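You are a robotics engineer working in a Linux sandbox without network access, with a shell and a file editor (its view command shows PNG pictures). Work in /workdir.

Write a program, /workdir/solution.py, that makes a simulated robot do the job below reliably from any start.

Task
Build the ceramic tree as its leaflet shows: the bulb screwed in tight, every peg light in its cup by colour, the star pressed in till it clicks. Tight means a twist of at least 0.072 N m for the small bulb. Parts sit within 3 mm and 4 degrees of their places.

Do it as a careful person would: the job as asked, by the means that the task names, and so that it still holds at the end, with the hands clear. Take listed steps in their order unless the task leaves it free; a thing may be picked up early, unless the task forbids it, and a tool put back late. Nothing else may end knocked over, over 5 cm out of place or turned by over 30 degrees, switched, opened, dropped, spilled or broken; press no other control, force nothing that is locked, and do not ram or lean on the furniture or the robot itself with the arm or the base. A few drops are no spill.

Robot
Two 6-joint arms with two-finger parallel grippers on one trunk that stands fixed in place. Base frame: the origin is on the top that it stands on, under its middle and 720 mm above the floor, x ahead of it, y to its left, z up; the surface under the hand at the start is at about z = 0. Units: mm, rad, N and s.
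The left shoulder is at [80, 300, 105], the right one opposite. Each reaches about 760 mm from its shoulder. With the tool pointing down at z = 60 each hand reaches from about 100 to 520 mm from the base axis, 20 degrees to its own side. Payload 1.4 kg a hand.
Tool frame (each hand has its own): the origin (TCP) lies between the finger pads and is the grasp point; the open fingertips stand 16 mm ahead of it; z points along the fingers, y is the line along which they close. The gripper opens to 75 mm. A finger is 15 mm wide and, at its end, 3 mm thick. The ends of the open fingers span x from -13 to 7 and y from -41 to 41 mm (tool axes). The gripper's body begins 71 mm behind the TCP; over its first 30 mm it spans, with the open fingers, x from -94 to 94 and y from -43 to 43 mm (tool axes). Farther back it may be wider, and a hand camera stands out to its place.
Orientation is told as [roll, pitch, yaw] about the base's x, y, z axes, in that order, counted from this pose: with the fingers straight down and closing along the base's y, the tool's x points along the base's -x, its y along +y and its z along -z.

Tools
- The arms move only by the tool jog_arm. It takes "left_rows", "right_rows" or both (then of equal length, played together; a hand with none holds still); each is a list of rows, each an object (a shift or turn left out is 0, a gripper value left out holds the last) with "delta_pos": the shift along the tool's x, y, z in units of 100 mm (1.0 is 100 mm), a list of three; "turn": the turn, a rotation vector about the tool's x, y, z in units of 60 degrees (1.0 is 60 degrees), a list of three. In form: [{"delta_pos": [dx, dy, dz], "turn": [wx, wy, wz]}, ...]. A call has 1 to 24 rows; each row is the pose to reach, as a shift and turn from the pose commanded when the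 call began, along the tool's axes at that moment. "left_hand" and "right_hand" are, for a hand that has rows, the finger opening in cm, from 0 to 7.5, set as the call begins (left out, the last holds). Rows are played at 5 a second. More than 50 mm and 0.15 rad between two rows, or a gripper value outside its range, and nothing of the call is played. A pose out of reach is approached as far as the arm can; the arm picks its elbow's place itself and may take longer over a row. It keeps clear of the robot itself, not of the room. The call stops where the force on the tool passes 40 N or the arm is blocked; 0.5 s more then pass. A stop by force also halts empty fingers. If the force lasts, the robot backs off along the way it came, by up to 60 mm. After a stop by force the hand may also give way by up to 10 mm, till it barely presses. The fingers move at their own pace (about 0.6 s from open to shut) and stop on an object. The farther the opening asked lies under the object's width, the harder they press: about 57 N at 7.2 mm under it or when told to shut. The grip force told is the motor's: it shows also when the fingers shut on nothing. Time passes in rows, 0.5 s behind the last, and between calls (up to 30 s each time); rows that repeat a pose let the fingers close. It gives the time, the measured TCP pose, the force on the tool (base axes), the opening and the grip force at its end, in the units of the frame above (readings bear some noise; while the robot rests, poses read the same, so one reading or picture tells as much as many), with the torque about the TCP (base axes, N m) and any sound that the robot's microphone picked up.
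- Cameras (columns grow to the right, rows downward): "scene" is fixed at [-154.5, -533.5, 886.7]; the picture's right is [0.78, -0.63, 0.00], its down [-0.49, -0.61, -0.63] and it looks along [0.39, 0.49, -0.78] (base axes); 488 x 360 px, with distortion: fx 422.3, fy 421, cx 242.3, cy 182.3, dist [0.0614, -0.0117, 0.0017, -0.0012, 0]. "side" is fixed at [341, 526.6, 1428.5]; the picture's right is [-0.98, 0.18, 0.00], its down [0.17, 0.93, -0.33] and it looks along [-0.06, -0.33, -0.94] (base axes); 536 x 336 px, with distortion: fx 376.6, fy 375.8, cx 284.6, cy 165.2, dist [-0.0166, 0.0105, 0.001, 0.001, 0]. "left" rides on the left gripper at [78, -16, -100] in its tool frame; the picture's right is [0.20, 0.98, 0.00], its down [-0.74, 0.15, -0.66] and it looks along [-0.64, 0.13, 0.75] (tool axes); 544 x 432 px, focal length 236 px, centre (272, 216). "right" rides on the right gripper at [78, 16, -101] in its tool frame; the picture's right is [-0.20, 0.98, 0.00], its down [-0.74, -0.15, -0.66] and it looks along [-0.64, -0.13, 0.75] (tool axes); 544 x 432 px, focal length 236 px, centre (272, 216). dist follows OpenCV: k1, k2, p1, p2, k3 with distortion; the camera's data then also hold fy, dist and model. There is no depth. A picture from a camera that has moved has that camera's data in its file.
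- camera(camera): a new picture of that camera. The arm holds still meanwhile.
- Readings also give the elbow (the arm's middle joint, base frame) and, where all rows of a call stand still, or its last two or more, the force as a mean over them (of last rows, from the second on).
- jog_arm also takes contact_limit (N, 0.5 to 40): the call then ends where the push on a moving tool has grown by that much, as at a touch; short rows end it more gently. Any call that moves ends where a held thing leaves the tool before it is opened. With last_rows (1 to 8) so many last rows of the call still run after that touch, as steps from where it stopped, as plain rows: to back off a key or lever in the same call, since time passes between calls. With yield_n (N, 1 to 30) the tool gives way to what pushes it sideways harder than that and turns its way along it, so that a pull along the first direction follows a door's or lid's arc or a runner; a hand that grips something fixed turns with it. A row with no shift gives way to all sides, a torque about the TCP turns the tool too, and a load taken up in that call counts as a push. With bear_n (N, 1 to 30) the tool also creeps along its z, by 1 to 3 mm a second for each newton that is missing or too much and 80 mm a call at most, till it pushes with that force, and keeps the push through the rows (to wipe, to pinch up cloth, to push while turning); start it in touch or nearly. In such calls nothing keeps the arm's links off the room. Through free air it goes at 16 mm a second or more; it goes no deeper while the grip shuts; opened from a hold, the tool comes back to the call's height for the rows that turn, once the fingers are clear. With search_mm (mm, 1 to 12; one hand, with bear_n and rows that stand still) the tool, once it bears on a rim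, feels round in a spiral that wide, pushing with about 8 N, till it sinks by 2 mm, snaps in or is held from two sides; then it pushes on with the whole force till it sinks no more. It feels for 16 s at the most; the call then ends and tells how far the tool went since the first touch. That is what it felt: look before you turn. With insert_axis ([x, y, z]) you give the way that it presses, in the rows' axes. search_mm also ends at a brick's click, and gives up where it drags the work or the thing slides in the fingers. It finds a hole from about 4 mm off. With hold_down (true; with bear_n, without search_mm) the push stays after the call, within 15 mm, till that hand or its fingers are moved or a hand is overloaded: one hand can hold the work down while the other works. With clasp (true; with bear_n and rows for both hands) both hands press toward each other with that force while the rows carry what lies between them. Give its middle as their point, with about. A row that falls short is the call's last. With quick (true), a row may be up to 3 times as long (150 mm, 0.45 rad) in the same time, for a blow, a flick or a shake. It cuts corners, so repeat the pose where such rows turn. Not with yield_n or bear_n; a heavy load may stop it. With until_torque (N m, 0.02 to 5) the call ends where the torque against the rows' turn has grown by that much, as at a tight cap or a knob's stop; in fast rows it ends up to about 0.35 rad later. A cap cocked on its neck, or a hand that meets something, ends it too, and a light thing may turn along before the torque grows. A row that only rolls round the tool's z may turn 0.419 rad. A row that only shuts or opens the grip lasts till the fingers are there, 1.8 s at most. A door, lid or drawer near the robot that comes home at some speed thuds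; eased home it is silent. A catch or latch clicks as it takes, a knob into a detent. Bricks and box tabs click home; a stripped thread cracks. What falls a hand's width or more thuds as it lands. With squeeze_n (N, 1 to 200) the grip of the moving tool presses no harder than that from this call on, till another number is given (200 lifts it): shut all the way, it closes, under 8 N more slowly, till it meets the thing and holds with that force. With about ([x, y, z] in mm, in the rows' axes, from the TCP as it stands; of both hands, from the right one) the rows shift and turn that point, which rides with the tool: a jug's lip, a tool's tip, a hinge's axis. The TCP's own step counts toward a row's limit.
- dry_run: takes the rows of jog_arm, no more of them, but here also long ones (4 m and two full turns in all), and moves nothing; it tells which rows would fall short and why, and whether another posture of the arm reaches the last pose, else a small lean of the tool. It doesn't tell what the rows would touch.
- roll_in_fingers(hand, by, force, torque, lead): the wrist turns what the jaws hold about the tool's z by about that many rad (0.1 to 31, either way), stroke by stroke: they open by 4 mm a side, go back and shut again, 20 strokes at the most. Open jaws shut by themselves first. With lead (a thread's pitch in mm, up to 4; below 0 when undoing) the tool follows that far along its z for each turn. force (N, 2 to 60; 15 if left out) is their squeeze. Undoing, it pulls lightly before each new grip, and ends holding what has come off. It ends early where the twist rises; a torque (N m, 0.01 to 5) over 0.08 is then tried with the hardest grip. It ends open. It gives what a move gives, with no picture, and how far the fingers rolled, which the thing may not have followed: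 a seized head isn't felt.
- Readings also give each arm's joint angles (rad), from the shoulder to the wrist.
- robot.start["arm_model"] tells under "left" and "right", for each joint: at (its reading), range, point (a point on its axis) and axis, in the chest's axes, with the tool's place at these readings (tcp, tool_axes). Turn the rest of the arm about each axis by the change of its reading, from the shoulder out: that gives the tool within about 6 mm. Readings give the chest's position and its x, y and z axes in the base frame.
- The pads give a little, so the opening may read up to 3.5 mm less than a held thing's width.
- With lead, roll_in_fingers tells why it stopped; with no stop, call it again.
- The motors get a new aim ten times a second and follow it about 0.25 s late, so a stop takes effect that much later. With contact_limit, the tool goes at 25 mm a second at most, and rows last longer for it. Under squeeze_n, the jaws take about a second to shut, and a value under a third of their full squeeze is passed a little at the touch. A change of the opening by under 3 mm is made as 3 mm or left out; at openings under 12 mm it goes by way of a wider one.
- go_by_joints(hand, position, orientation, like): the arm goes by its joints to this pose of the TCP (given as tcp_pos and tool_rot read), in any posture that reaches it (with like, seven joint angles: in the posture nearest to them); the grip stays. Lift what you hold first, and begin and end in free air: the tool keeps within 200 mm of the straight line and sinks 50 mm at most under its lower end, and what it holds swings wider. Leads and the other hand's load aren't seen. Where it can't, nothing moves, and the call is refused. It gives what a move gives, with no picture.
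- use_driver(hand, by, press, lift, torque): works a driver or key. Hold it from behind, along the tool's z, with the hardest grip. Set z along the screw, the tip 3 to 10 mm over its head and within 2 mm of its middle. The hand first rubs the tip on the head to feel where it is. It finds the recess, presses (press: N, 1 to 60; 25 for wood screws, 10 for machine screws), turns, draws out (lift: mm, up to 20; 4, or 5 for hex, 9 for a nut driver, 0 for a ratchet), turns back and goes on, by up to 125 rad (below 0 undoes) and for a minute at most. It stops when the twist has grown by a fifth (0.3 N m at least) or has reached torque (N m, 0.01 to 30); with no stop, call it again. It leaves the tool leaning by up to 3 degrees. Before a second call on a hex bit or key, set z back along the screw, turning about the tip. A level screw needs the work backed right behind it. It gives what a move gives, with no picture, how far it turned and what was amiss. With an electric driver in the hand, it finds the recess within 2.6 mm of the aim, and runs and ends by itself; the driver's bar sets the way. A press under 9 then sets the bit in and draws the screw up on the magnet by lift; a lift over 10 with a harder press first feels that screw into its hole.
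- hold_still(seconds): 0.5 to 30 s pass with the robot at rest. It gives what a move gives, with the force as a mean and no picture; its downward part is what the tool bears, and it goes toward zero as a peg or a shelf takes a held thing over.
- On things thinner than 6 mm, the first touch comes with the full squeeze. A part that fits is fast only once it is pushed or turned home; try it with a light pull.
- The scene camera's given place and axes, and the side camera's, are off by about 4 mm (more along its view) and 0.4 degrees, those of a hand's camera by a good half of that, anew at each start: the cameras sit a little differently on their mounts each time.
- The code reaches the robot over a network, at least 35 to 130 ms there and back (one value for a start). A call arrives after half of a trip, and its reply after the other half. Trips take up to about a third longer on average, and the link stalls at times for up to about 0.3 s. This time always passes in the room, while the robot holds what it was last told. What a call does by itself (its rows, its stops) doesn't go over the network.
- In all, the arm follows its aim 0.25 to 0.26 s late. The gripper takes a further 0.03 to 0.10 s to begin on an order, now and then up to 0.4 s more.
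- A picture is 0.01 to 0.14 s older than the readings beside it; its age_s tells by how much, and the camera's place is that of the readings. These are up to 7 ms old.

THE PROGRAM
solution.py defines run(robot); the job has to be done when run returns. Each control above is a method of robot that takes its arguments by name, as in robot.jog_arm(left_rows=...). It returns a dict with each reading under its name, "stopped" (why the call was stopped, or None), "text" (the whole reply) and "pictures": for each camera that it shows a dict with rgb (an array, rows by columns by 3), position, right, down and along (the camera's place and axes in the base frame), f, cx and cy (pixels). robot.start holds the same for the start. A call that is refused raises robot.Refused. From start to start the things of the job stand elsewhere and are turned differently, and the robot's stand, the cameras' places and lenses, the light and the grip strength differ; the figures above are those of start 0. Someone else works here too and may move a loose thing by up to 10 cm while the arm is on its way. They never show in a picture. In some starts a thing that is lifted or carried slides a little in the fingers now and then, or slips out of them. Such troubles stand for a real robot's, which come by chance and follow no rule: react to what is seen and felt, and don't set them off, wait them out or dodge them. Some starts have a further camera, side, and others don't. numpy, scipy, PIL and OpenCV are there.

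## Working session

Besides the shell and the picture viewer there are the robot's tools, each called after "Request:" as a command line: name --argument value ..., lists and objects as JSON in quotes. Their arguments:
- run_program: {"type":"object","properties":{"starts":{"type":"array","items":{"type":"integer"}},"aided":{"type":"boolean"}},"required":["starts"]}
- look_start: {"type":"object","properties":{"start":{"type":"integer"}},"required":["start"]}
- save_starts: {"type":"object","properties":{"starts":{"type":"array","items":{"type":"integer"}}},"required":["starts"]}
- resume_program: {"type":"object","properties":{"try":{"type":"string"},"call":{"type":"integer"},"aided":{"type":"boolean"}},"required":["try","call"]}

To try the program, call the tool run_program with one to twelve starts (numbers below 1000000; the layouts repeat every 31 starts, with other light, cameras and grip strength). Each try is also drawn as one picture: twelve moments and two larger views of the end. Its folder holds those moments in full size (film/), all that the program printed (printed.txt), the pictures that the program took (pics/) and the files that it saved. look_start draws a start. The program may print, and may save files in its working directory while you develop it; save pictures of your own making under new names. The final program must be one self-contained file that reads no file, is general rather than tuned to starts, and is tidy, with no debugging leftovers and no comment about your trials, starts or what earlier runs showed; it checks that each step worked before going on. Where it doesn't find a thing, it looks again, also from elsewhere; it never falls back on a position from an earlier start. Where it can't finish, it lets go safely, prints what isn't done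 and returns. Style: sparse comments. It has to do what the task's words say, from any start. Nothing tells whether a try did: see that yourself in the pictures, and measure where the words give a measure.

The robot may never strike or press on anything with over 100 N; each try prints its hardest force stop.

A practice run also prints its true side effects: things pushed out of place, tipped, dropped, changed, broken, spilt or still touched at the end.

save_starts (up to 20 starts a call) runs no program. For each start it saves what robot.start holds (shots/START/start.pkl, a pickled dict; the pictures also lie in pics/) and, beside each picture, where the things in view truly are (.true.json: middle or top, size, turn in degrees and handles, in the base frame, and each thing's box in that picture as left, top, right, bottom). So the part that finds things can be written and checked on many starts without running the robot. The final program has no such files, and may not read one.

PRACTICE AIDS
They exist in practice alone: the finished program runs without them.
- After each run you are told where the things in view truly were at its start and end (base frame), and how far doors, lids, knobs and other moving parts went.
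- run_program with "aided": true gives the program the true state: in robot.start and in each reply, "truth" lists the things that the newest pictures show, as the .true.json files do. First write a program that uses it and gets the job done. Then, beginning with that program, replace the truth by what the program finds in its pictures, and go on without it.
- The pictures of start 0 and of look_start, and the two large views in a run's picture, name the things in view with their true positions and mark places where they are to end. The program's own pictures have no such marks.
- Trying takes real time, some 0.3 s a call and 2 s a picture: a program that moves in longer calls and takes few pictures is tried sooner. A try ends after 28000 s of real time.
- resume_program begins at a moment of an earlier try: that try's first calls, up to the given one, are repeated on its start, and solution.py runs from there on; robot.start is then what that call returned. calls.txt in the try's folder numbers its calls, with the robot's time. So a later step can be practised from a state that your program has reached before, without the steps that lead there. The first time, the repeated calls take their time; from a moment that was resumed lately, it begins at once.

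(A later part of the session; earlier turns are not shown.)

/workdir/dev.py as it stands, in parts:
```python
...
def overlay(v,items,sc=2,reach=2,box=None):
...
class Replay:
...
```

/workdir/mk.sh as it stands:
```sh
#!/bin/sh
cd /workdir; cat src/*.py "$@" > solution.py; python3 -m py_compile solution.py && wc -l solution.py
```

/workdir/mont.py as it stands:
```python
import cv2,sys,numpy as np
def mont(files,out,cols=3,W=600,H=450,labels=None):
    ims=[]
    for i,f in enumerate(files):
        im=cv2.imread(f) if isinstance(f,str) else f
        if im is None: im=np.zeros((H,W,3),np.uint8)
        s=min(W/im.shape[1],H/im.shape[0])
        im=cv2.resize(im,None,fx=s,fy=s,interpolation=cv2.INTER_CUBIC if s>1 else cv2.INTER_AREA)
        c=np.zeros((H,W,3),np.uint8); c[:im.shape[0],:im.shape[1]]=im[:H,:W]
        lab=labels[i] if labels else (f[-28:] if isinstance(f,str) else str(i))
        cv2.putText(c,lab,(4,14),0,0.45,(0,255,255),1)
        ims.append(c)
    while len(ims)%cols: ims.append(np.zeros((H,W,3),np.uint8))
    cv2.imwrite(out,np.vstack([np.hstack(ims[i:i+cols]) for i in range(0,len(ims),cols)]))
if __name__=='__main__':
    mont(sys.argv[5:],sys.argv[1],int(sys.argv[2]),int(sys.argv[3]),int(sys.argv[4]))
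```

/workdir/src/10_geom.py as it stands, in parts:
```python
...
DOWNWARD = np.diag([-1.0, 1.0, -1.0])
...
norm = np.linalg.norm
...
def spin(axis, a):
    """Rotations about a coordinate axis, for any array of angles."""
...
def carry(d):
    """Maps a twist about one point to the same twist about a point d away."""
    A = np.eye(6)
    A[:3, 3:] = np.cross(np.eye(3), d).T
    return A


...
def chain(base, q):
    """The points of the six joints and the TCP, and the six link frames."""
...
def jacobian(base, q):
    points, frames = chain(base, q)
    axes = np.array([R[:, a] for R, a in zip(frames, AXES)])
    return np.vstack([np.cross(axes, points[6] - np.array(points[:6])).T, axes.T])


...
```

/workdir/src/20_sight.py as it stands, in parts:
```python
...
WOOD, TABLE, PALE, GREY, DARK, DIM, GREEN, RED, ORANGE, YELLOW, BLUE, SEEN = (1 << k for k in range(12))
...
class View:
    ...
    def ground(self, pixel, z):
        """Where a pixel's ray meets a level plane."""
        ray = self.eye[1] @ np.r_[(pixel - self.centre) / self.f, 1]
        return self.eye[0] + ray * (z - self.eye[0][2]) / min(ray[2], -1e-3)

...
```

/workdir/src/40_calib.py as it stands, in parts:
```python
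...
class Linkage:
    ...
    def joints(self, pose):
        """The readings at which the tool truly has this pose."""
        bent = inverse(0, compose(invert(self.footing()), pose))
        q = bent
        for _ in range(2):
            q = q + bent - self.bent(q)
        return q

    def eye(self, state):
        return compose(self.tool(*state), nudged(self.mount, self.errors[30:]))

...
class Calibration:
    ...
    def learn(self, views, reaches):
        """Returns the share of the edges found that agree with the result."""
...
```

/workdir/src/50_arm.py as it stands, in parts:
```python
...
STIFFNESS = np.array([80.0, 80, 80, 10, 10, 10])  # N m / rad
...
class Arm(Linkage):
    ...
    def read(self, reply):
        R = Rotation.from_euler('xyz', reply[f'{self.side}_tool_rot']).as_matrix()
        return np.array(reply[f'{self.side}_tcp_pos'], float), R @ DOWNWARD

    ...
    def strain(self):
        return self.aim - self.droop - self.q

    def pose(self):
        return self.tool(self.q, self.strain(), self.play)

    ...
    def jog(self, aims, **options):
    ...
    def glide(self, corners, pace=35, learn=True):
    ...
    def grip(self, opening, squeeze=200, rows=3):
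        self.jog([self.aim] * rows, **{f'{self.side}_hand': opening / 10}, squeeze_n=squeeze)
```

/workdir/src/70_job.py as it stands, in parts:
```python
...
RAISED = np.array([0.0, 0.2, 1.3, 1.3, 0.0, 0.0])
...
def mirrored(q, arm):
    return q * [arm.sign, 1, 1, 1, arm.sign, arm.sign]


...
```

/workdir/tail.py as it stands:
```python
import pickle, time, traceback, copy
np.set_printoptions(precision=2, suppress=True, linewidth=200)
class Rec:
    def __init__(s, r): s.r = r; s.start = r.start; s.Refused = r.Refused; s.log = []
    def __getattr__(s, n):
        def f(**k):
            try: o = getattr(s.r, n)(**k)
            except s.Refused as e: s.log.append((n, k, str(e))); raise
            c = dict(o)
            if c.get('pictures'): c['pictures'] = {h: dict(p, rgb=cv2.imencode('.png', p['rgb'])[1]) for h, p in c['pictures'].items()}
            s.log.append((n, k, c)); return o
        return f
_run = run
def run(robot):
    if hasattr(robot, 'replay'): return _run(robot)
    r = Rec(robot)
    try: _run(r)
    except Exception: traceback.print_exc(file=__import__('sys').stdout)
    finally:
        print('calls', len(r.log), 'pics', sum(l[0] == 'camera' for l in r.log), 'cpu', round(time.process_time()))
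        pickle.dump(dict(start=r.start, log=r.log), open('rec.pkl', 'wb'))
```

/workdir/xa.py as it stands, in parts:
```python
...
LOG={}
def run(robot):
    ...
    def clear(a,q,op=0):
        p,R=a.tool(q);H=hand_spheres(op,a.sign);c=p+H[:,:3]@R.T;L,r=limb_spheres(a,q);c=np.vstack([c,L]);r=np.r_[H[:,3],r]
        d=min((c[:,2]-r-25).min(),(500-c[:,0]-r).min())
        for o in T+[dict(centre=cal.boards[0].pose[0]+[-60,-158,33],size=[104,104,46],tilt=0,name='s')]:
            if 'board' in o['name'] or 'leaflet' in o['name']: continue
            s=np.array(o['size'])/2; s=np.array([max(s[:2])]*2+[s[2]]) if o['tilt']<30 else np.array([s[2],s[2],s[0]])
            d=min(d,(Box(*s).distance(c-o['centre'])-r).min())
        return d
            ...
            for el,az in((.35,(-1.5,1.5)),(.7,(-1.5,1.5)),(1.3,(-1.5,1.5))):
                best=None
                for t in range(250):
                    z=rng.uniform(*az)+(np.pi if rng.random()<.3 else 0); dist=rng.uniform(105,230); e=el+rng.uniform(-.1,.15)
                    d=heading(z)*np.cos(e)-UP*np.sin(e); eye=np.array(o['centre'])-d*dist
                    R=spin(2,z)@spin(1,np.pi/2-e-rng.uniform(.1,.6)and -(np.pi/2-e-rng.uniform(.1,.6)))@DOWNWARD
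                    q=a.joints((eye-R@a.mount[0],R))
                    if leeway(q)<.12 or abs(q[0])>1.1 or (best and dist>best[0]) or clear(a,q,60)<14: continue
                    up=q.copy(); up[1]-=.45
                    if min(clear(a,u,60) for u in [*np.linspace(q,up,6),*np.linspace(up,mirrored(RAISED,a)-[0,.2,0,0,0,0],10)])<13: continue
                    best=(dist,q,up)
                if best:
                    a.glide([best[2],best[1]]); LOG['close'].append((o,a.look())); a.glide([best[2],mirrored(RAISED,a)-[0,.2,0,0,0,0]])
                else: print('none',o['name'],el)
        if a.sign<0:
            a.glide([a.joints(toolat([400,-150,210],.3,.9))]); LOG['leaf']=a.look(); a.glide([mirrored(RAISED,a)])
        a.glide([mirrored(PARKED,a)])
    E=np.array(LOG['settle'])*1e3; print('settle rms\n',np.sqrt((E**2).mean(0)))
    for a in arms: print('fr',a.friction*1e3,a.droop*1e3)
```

View /workdir/v/a.png

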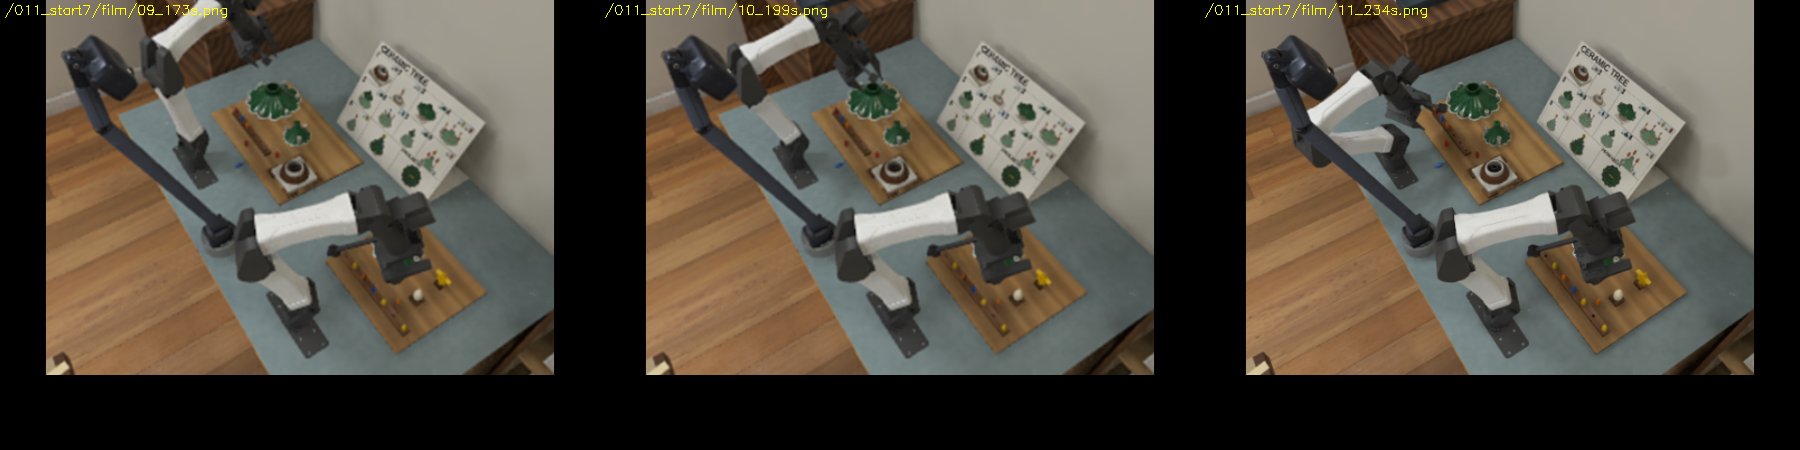

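```bash
cd /workdir && python3 - <<'E'
s=open('xa.py').read()
s=s.replace("up=q.copy(); up[1]-=.45","up=q.copy(); up[1]-=.3\n                    if up[1]<-.75 or np.hypot(*(chain(a.base,up)[0][4]-a.base)[:2])<110: continue")
s=s.replace("""        if a.sign<0:
""","""        if a.sign>0:
            for tilt,side in((0,0),(.6,0),(.2,.5)):
                def P(z): 
                    R=spin(2,-1.1)@spin(0,side)@spin(1,-tilt)@DOWNWARD; return np.array([215,-40,z])-16*R[:,2],R
                a.grip(0,10); a.glide([a.joints(P(130)),a.joints(P(25))]); a.glide([a.joints(P(-2))],pace=5,learn=False)
                for F in(0,3,6,9,12,16,20,12,6):
                    J=jacobian(a.base,a.q); tq=(carry(16*a.pose()[1][:,2])@J)[:3].T@np.array([0,0,-F])/1000
                    a.jog([a.q+a.droop+tq/STIFFNESS]*4); r=a.reply
                    LOG['press'].append((F,a.q,a.strain(),r['left_wrist_force'],r['left_wrist_torque'],a.pose()))
                    print(F,a.strain()*1e3,r['left_wrist_force'],r['left_wrist_torque'],a.pose()[0]+16*a.pose()[1][:,2])
                a.jog([a.q+a.droop]); a.glide([a.joints(P(130))],learn=False)
            a.glide([mirrored(RAISED,a)])
        if a.sign<0:
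""")
open('xa.py','w').write(s)
E
./mk.sh xa.py tail.py
```

```text
679 solution.py
```

Request:
run_program --starts '[3,7]' --aided true

```text
start 3: the program ran to its end; ended at 504 s after 267 calls; force stops 0; side effects: none; picture: runs/012_start3/film.png
truly, at the start (base frame, mm): large tree tier middle [462.0, 399.0, 43.0], turned 36.0 degrees; red peg light middle [228.0, 506.0, 6.0], turned 28.0 degrees; yellow peg light middle [272.0, -246.0, 29.0], turned -89.0 degrees; red peg light middle [270.0, 295.0, 29.0], turned -90.0 degrees; yellow peg light middle [304.0, -388.0, 27.0], turned -65.0 degrees; red peg light middle [192.0, 166.0, 17.0], turned 159.0 degrees; yellow peg light middle [241.0, -475.0, 27.0], turned -106.0 degrees; medium tree tier middle [399.0, -239.0, 41.0], turned -105.0 degrees; blue peg light middle [270.0, 375.0, 29.0], turned -90.0 degrees; blue peg light middle [270.0, 255.0, 29.0], turned -90.0 degrees; blue peg light middle [273.0, -326.0, 29.0], turned -89.0 degrees; small tree tier middle [439.0, -1.0, 40.0], turned 98.0 degrees; orange peg light middle [270.0, 335.0, 29.0], turned -90.0 degrees; orange peg light middle [273.0, -286.0, 29.0], turned -89.0 degrees; orange peg light middle [304.0, -420.0, 27.0], turned -171.0 degrees; small bulb middle [383.0, -364.0, 21.0], turned -13.0 degrees
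truly, at the end (base frame, mm): large tree tier middle [462.0, 399.0, 43.0], turned 36.0 degrees; red peg light middle [228.0, 506.0, 6.0], turned 28.0 degrees; yellow peg light middle [272.0, -246.0, 29.0], turned -89.0 degrees; red peg light middle [270.0, 295.0, 29.0], turned -90.0 degrees; yellow peg light middle [304.0, -388.0, 27.0], turned -65.0 degrees; red peg light middle [192.0, 166.0, 17.0], turned 159.0 degrees; yellow peg light middle [241.0, -475.0, 27.0], turned -106.0 degrees; medium tree tier middle [399.0, -239.0, 41.0], turned -105.0 degrees; blue peg light middle [270.0, 375.0, 29.0], turned -90.0 degrees; blue peg light middle [270.0, 255.0, 29.0], turned -90.0 degrees; blue peg light middle [273.0, -326.0, 29.0], turned -89.0 degrees; small tree tier middle [439.0, -1.0, 40.0], turned 98.0 degrees; orange peg light middle [270.0, 335.0, 29.0], turned -90.0 degrees; orange peg light middle [273.0, -286.0, 29.0], turned -89.0 degrees; orange peg light middle [304.0, -420.0, 27.0], turned -171.0 degrees; small bulb middle [383.0, -364.0, 21.0], turned -13.0 degrees
17, -0.01] [217.57 -48.89   2.15]
12 [ -1.23  52.24  27.99 -72.65  -8.18  -0.13] [0.1, -1.0, 12.6] [-0.11, -0.08, -0.02] [216.2  -45.11   1.84]
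6 [  0.32  25.96  15.64 -38.    -3.33   0.92] [-1.3, 3.5, 5.2] [-0.16, -0.04, -0.03] [214.82 -42.74   1.92]
0 [-0.15  0.88 -0.08 -0.79 -1.1  -1.85] [0.6, 0.6, 0.4] [-0.02, 0.06, -0.01] [214.02 -38.04   4.69]
3 [-2.82 11.45 12.67 26.6  -1.87 -2.15] [0.1, 0.4, 3.4] [0.07, -0.02, 0.02] [214.74 -37.26   4.81]
6 [ 0.23 24.58 23.59 54.76  2.23 -1.03] [-0.4, 0.6, 6.6] [0.01, -0.03, 0.01] [214.71 -36.42   4.72]
9 [ 1.93 37.66 35.7  80.47  3.12 -1.19] [-0.3, 1.8, 8.0] [-0.11, -0.12, -0.01] [214.37 -35.74   4.88]
12 [ -2.15  50.46  46.24 109.41   0.69  -1.32] [-0.2, 1.2, 11.6] [-0.07, -0.06, 0.01] [215.13 -34.3    4.75]
16 [ -0.27  67.43  62.11 139.77   3.27  -2.17] [-0.3, 1.6, 14.4] [-0.17, -0.11, -0.01] [214.97 -32.48   4.67]
20 [ -0.82  80.49  77.9  175.68   3.76  -2.05] [-0.4, 1.3, 18.1] [-0.32, -0.15, 0.03] [215.18 -30.84   3.76]
12 [ -0.63  55.17  45.22 112.83  -3.12   3.6 ] [-0.9, 2.0, 11.6] [-0.16, -0.1, 0.0] [215.45 -33.37   4.77]
6 [ 0.93 27.68 22.49 60.12 -3.11  4.28] [-0.9, 2.0, 2.6] [-0.1, -0.02, 0.01] [215.16 -35.69   5.15]
0 [ 0.06  0.78  0.61 -1.43 -2.15 -1.28] [0.1, 2.2, 0.4] [0.01, 0.03, 0.01] [214.43 -39.95   3.92]
3 [  1.22  11.7    6.92 -11.81  24.44  -3.56] [-0.3, 2.0, 2.9] [-0.04, -0.1, 0.01] [214.03 -40.72   3.84]
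6 [  2.69  23.5   17.04 -24.31  44.79 -11.81] [1.0, 1.9, 4.7] [-0.04, 0.0, -0.01] [212.65 -42.91   4.1 ]
9 [ -0.37  36.32  22.87 -34.09  69.84 -16.58] [-0.3, 0.7, 8.2] [0.06, -0.12, 0.01] [212.73 -43.78   4.  ]
12 [ -1.05  48.58  30.8  -47.05  96.25 -22.93] [-0.2, 3.4, 9.1] [-0.02, -0.19, -0.03] [213.32 -44.63   4.31]
16 [  1.42  64.22  41.26 -62.79 128.32 -30.35] [-0.4, 1.4, 14.2] [0.02, -0.16, 0.04] [212.98 -46.45   4.58]
20 [ -0.17  82.09  49.68 -77.68 158.29 -40.28] [-0.8, 5.1, 18.1] [-0.04, -0.23, 0.02] [213.16 -47.73   4.75]
12 [ -0.96  51.44  29.28 -44.74  98.38 -24.69] [-0.2, 3.9, 11.2] [-0.08, -0.12, 0.01] [213.2  -44.73   4.22]
6 [ -0.78  30.26   9.99 -18.12  49.8  -15.07] [-0.2, -0.4, 5.8] [-0.07, -0.01, -0.02] [213.04 -41.69   4.21]
none small tree tier 1.3
settle rms
 [[1.53 3.13 2.34 2.08 3.06 1.74]
 [0.7  2.84 2.12 1.67 1.07 1.14]
 [1.21 2.43 2.12 1.73 1.37 1.11]
 [1.1  2.06 1.57 1.3  0.8  1.06]]
fr [ 7.72 14.16 21.15 16.54 14.43 14.33] [ 1.03 -0.18 -5.68  0.25  0.45 -0.44]
fr [ 7.23 13.05 21.38 23.42 17.1  12.94] [-3.6   4.26 -5.44 -3.18 -3.31 -3.19]
calls 267 pics 62 cpu 10

start 7: the program ran to its end; ended at 520 s after 274 calls; force stops 0; side effects: none; picture: runs/012_start7/film.png
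truly, at the start (base frame, mm): large tree tier middle [409.0, 407.0, 43.0], turned 92.0 degrees; yellow peg light middle [261.0, -269.0, 29.0], turned -90.0 degrees; red peg light middle [229.0, 270.0, 27.0], turned -5.0 degrees; yellow peg light middle [262.0, -389.0, 29.0], turned -90.0 degrees; red peg light middle [287.0, 177.0, 27.0], turned 142.0 degrees; yellow peg light middle [262.0, -469.0, 29.0], turned -90.0 degrees; medium tree tier middle [396.0, -283.0, 41.0], turned -78.0 degrees; blue peg light middle [270.0, 375.0, 29.0], turned -90.0 degrees; blue peg light middle [174.0, 218.0, 6.0], turned 89.0 degrees; blue peg light middle [262.0, -349.0, 29.0], turned -90.0 degrees; small tree tier middle [389.0, 222.0, 43.0], turned 129.0 degrees; orange peg light middle [261.0, -309.0, 29.0], turned -90.0 degrees; orange peg light middle [294.0, -409.0, 27.0], turned -130.0 degrees; small bulb middle [342.0, -424.0, 37.0], turned -90.0 degrees; yellow star middle [422.0, -423.0, 43.0], turned -90.0 degrees; tree work board middle [355.0, 245.0, 11.0], turned -90.0 degrees
truly, at the end (base frame, mm): large tree tier middle [409.0, 407.0, 43.0], turned 92.0 degrees; red peg light middle [270.0, 415.0, 29.0], turned -90.0 degrees; yellow peg light middle [261.0, -269.0, 29.0], turned -90.0 degrees; red peg light middle [229.0, 270.0, 27.0], turned -5.0 degrees; yellow peg light middle [262.0, -389.0, 29.0], turned -90.0 degrees; red peg light middle [287.0, 177.0, 27.0], turned 142.0 degrees; yellow peg light middle [262.0, -469.0, 29.0], turned -90.0 degrees; medium tree tier middle [396.0, -283.0, 41.0], turned -78.0 degrees; blue peg light middle [270.0, 375.0, 29.0], turned -90.0 degrees; blue peg light middle [174.0, 218.0, 6.0], turned 89.0 degrees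; blue peg light middle [262.0, -349.0, 29.0], turned -90.0 degrees; small tree tier middle [389.0, 222.0, 43.0], turned 129.0 degrees; orange peg light middle [270.0, 335.0, 29.0], turned -90.0 degrees; orange peg light middle [261.0, -309.0, 29.0], turned -90.0 degrees; orange peg light middle [294.0, -409.0, 27.0], turned -130.0 degrees; small bulb middle [342.0, -424.0, 37.0], turned -90.0 degrees
2.92] [1.0, -0.9, 19.1] [0.13, 0.09, -0.03] [215.86 -44.5    2.68]
12 [  0.12  55.74  30.54 -48.4   -7.32   1.74] [0.8, -2.0, 12.8] [0.13, 0.12, 0.0] [215.18 -43.14   2.12]
6 [ -0.38  27.34  16.57 -25.73  -5.73  -1.57] [-0.4, 2.4, 6.6] [0.0, 0.01, -0.02] [214.47 -41.97   1.4 ]
0 [-1.26  0.7   0.6  -1.29 -0.15 -0.22] [0.8, -0.2, -0.5] [0.06, -0.01, -0.03] [215.58 -38.76   4.62]
3 [ 0.16 11.53 13.93 29.5   0.34  1.22] [-0.4, -0.2, 1.9] [-0.04, -0.02, -0.04] [214.97 -37.68   4.22]
6 [ 1.23 26.87 23.01 66.31  0.19 -0.28] [1.2, -1.2, 5.1] [0.06, 0.04, -0.05] [214.14 -36.61   4.14]
9 [-0.61 39.37 36.07 98.07 -2.96 -1.64] [0.0, -0.1, 7.0] [-0.02, 0.02, 0.0] [213.61 -35.51   3.88]
12 [ -0.11  52.14  49.22 126.82  -1.15   0.68] [0.6, -1.2, 10.7] [0.0, 0.01, -0.01] [212.88 -34.03   3.48]
16 [  1.68  70.03  63.96 168.45   0.33   0.76] [0.8, -0.8, 14.0] [-0.03, -0.01, -0.01] [211.51 -31.9    2.83]
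20 [ -0.14  86.46  78.84 211.56  -2.47  -0.69] [0.4, -1.0, 16.7] [-0.1, -0.02, -0.05] [210.61 -29.73   1.81]
12 [ -1.78  54.36  50.93 130.95  -1.3    2.23] [-0.3, -0.5, 10.2] [-0.06, -0.06, 0.03] [212.61 -33.16   3.03]
6 [-0.89 27.45 26.91 68.93  0.4   1.06] [-0.2, -0.2, 3.1] [-0.08, -0.09, 0.03] [214.21 -36.09   3.99]
0 [ 2.02  1.23 -0.55  1.31  0.32 -0.02] [0.8, 1.0, -0.4] [-0.01, 0.03, -0.02] [214.5  -41.24   3.77]
3 [ 0.14 11.5   8.8  -7.09 22.09 -6.06] [0.5, 2.6, 1.7] [-0.03, -0.05, -0.01] [214.12 -41.67   3.59]
6 [  1.23  25.26  15.47 -11.1   44.68 -11.06] [-0.6, 2.8, 4.8] [0.01, -0.09, -0.03] [212.83 -42.56   3.39]
9 [  0.82  37.7   25.25 -20.42  68.93 -17.26] [-0.5, 1.4, 6.7] [0.07, -0.08, -0.04] [211.91 -43.22   3.39]
12 [  0.02  51.99  30.52 -23.49  93.55 -23.92] [0.0, 1.7, 10.7] [0.11, -0.14, -0.04] [211.52 -43.61   3.47]
16 [  0.14  67.56  43.42 -34.25 124.54 -31.51] [1.0, 2.9, 14.4] [0.12, -0.17, -0.03] [210.94 -44.32   3.44]
20 [  0.68  85.63  52.18 -40.76 156.84 -38.51] [-0.4, 3.9, 17.5] [0.08, -0.19, -0.03] [210.32 -45.05   3.46]
12 [  0.03  53.34  33.23 -26.89  97.69 -23.14] [0.2, 2.2, 10.7] [0.0, -0.1, 0.0] [211.26 -43.93   3.21]
6 [ -0.23  27.07  16.87 -14.24  51.27 -13.94] [0.1, 1.6, 5.5] [-0.05, -0.03, -0.05] [212.25 -42.72   3.11]
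settle rms
 [[2.26 3.34 2.44 2.73 3.21 2.19]
 [1.62 2.74 2.16 1.54 1.69 1.61]
 [0.63 2.32 1.61 0.65 1.06 1.84]
 [1.53 2.14 1.86 0.95 1.12 1.47]]
fr [11.08 14.77 19.29 18.81 14.76 17.23] [-0.13  1.77 -6.9   4.04 -2.19 -4.26]
fr [ 8.58 14.66 21.07 20.06 15.77 10.41] [-1.44  4.64 -2.64 -3.78 -1.05 -2.31]
calls 274 pics 62 cpu 10
```

```bash
cd /workdir && cp -r src src_012 && cat > t5.py <<'E'
from dev import *
import io,contextlib
exec(open('xa.py').read())
def replay(st):
    LOG.clear()
    with contextlib.redirect_stdout(io.StringIO()): run(Replay(f'runs/012_start{st}'))
    return dict(LOG)
out={}
for st in(3,7):
    L=replay(st); cal=L['cal']
    for a in L['arms']:
        P=[p for p in L['play'] if p[2].arm is a]; ref=P[0][2]
        # relative camera motion by tracking features on the board plane
        g0=ref.rgb.mean(2).astype('u1'); m=((ref.labels&DARK==0)*255).astype('u1'); m[240:]=0; m=cv2.erode(m,np.ones((21,21)))
        pts=cv2.goodFeaturesToTrack(g0,150,.01,8,mask=m)
        X=np.array([ref.ground(p,18.) for p in pts[:,0]])
        print(st,a.side)
        for s,k,v in P:
            p1,ok,_=cv2.calcOpticalFlowPyrLK(g0,v.rgb.mean(2).astype('u1'),pts,None,winSize=(15,15))
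            v.eye=a.eye((v.state[0],0*v.state[0],0*v.state[0])); ref.eye=a.eye((ref.state[0],0*v.state[0],0*v.state[0]))
            X=np.array([ref.ground(p,18.) for p in pts[:,0]])
            d=np.array([v.ground(p,18.) for p in p1[:,0]])-X
            print('  ',s,k,'dq',((v.state[0]-ref.state[0])*1e3).round(1),'strain',(v.state[1]*1e3).round(0),'play',v.state[2].round(1),'apparent shift',np.median(d,0)[:2].round(2))
    for o,v in L['close']: cal.learn([v],(4,2))
    out[st]=dict(close=[(o,v.rgb.astype('u1'),v.eye,v.arm.grey) for o,v in L['close']],views=[(v.rgb.astype('u1'),v.eye,v.arm.grey) for v in L['views']],boards=[b.pose for b in cal.boards],leaf=L['leaf'].rgb.astype('u1'))
    ims=[];lab=[]
    for o,v in L['close']:
        if 'tier' in o['name'] and st==7: continue
        r=max(o.get('size',[104]))*.7*v.f/norm(v.eye[0]-o['centre']);ims.append(overlay(v,[],3,box=(o['centre'],r+8)));lab.append(o['name'])
    mont(ims,f'v/c{st}.png',6,300,300,lab)
pickle.dump(out,open('close.pkl','wb'))
E
python3 t5.py
```

```text
3 left
   1 0 dq [0. 0. 0. 0. 0. 0.] strain [ 2.  2. -4.  3. -0. -1.] play [ 1.  1. -1. -1.  1.  1.] apparent shift [0. 0.]
   1 0.55 dq [ 1.8  0.6 -1.4  0.7  1.5  0. ] strain [ 2.  7. -9. -6.  7.  6.] play [ 1.   1.  -1.  -0.9  1.   1. ] apparent shift [0.08 0.02]
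   1 -0.55 dq [-2.5 -0.7  0.9 -0.5 -1.  -0.3] strain [-3. -5.  7.  8. -9. -7.] play [-0.1  0.3 -0.1 -1.   0.5  0.9] apparent shift [-0.2  -0.39]
   -1 0 dq [ 2.4  2.1 -5.8  6.1 -8.4 -5.5] strain [-1.  1. -0. -1.  4.  1.] play [-1. -1.  1.  1. -1. -1.] apparent shift [ 0.07 -0.36]
   -1 0.55 dq [-0.1  2.1 -5.8  7.2 -9.6 -5.8] strain [-2. -8. 10.  4. -7. -6.] play [-1.  -0.8  0.8  1.  -1.  -1. ] apparent shift [-0.01 -0.71]
   -1 -0.55 dq [ 3.9  2.6 -6.8  7.  -7.4 -5.4] strain [ 3.  7. -9. -6.  8.  7.] play [-0.1 -1.   0.9  0.6 -0.8 -1. ] apparent shift [ 0.25 -0.28]
3 right
   1 0 dq [0. 0. 0. 0. 0. 0.] strain [-1.  2. -0.  0. -4. -1.] play [ 1.  1. -1. -1.  1.  1.] apparent shift [0. 0.]
   1 0.55 dq [-0.3  0.2 -0.6 -0.3  1.5  2.7] strain [ 3.  5. -9. -7.  7.  4.] play [ 1.  1. -1. -1.  1.  1.] apparent shift [ 0.3  -0.57]
   1 -0.55 dq [-2.8 -0.4  0.   0.1 -1.   1.8] strain [-2. -6.  9.  7. -8. -8.] play [ 0.2  0.7 -0.7 -1.  -0.   0.7] apparent shift [-0.09 -0.56]
   -1 0 dq [ -1.8   7.9  -0.8   0.2 -10.7  -1.1] strain [-1. -3. -1.  2.  2. -1.] play [-1. -1.  1.  1. -1. -1.] apparent shift [ 0.14 -1.35]
   -1 0.55 dq [ -2.7   7.7  -0.3   0.4 -12.1  -1.3] strain [-3. -6.  8.  8. -7. -7.] play [-1.  -1.   1.   1.  -1.  -0.8] apparent shift [-0.07 -1.21]
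   -1 -0.55 dq [ 2.1  9.  -2.   0.3 -9.7 -0.4] strain [ 1.  6. -8. -8.  9.  6.] play [ 0.1 -0.8  0.7  1.  -0.5 -1. ] apparent shift [ 0.51 -0.53]
7 left
   1 0 dq [0. 0. 0. 0. 0. 0.] strain [ 2.  1. -1.  3. -0. -0.] play [ 1.  1. -1. -1.  1.  1.] apparent shift [0. 0.]
   1 0.55 dq [ 0.1  0.5 -0.6 -0.4  1.1 -0.2] strain [ 5.  6. -9. -9.  8.  7.] play [ 0.9  1.  -1.  -1.   1.   0.9] apparent shift [ 0.18 -0.41]
   1 -0.55 dq [-2.8 -0.1 -0.3  0.4 -0.8 -0.5] strain [-2. -5.  7. 10. -6. -5.] play [ 0.2  0.3 -0.3 -1.   0.4  0.4] apparent shift [-0.18 -0.6 ]
   -1 0 dq [ 6.1  0.7  4.1  7.6 -1.9  0.4] strain [-2.  1. -4. -2.  2. -1.] play [-1. -1.  1.  1. -1. -1.] apparent shift [ 0.07 -1.14]
   -1 0.55 dq [ 3.2  0.9  3.6  8.  -6.4 -0.4] strain [-4. -6.  8.  8. -5. -6.] play [-1. -1.  1.  1. -1. -1.] apparent shift [ 0.11 -1.15]
   -1 -0.55 dq [ 7.7  1.4  3.5  7.1 -3.6  0.5] strain [ 2.  7. -9. -8.  9.  6.] play [ 0.  -0.8  1.   0.7 -0.5 -0.7] apparent shift [ 0.24 -0.83]
7 right
   1 0 dq [0. 0. 0. 0. 0. 0.] strain [ 2.  2. -1.  2.  0.  0.] play [ 1.  1. -1. -1.  1.  1.] apparent shift [0. 0.]
   1 0.55 dq [ 0.4  0.1 -0.4 -0.3  1.3  0.1] strain [ 6.  6. -8. -6. 11.  8.] play [ 0.9  1.  -1.  -1.   0.9  0.4] apparent shift [ 0.19 -0.38]
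   1 -0.55 dq [-4.7 -0.6  0.1 -0.2 -2.4 -0.9] strain [-0. -7. 10.  4. -7. -3.] play [-0.3  0.9 -1.  -0.5  0.2  0.4] apparent shift [-0.13 -0.65]
   -1 0 dq [ 2.5 13.7 -3.7  3.6 -3.1  0.9] strain [ 1. -7.  2. -1.  2.  0.] play [-1. -1.  1.  1. -1. -1.] apparent shift [-0.42 -0.85]
   -1 0.55 dq [ 2.3 13.8 -3.6  3.6 -3.7  0.9] strain [-4. -8.  9.  5. -8. -5.] play [-1.  -0.9  0.9  1.  -1.  -1. ] apparent shift [-0.27 -0.9 ]
   -1 -0.55 dq [ 6.8 15.1 -6.2  4.5 -0.8  1.5] strain [ 1.  5. -5. -8.  8.  5.] play [ 0.3 -0.4  0.2  1.   0.1 -0.5] apparent shift [ 0.42 -0.35]
```

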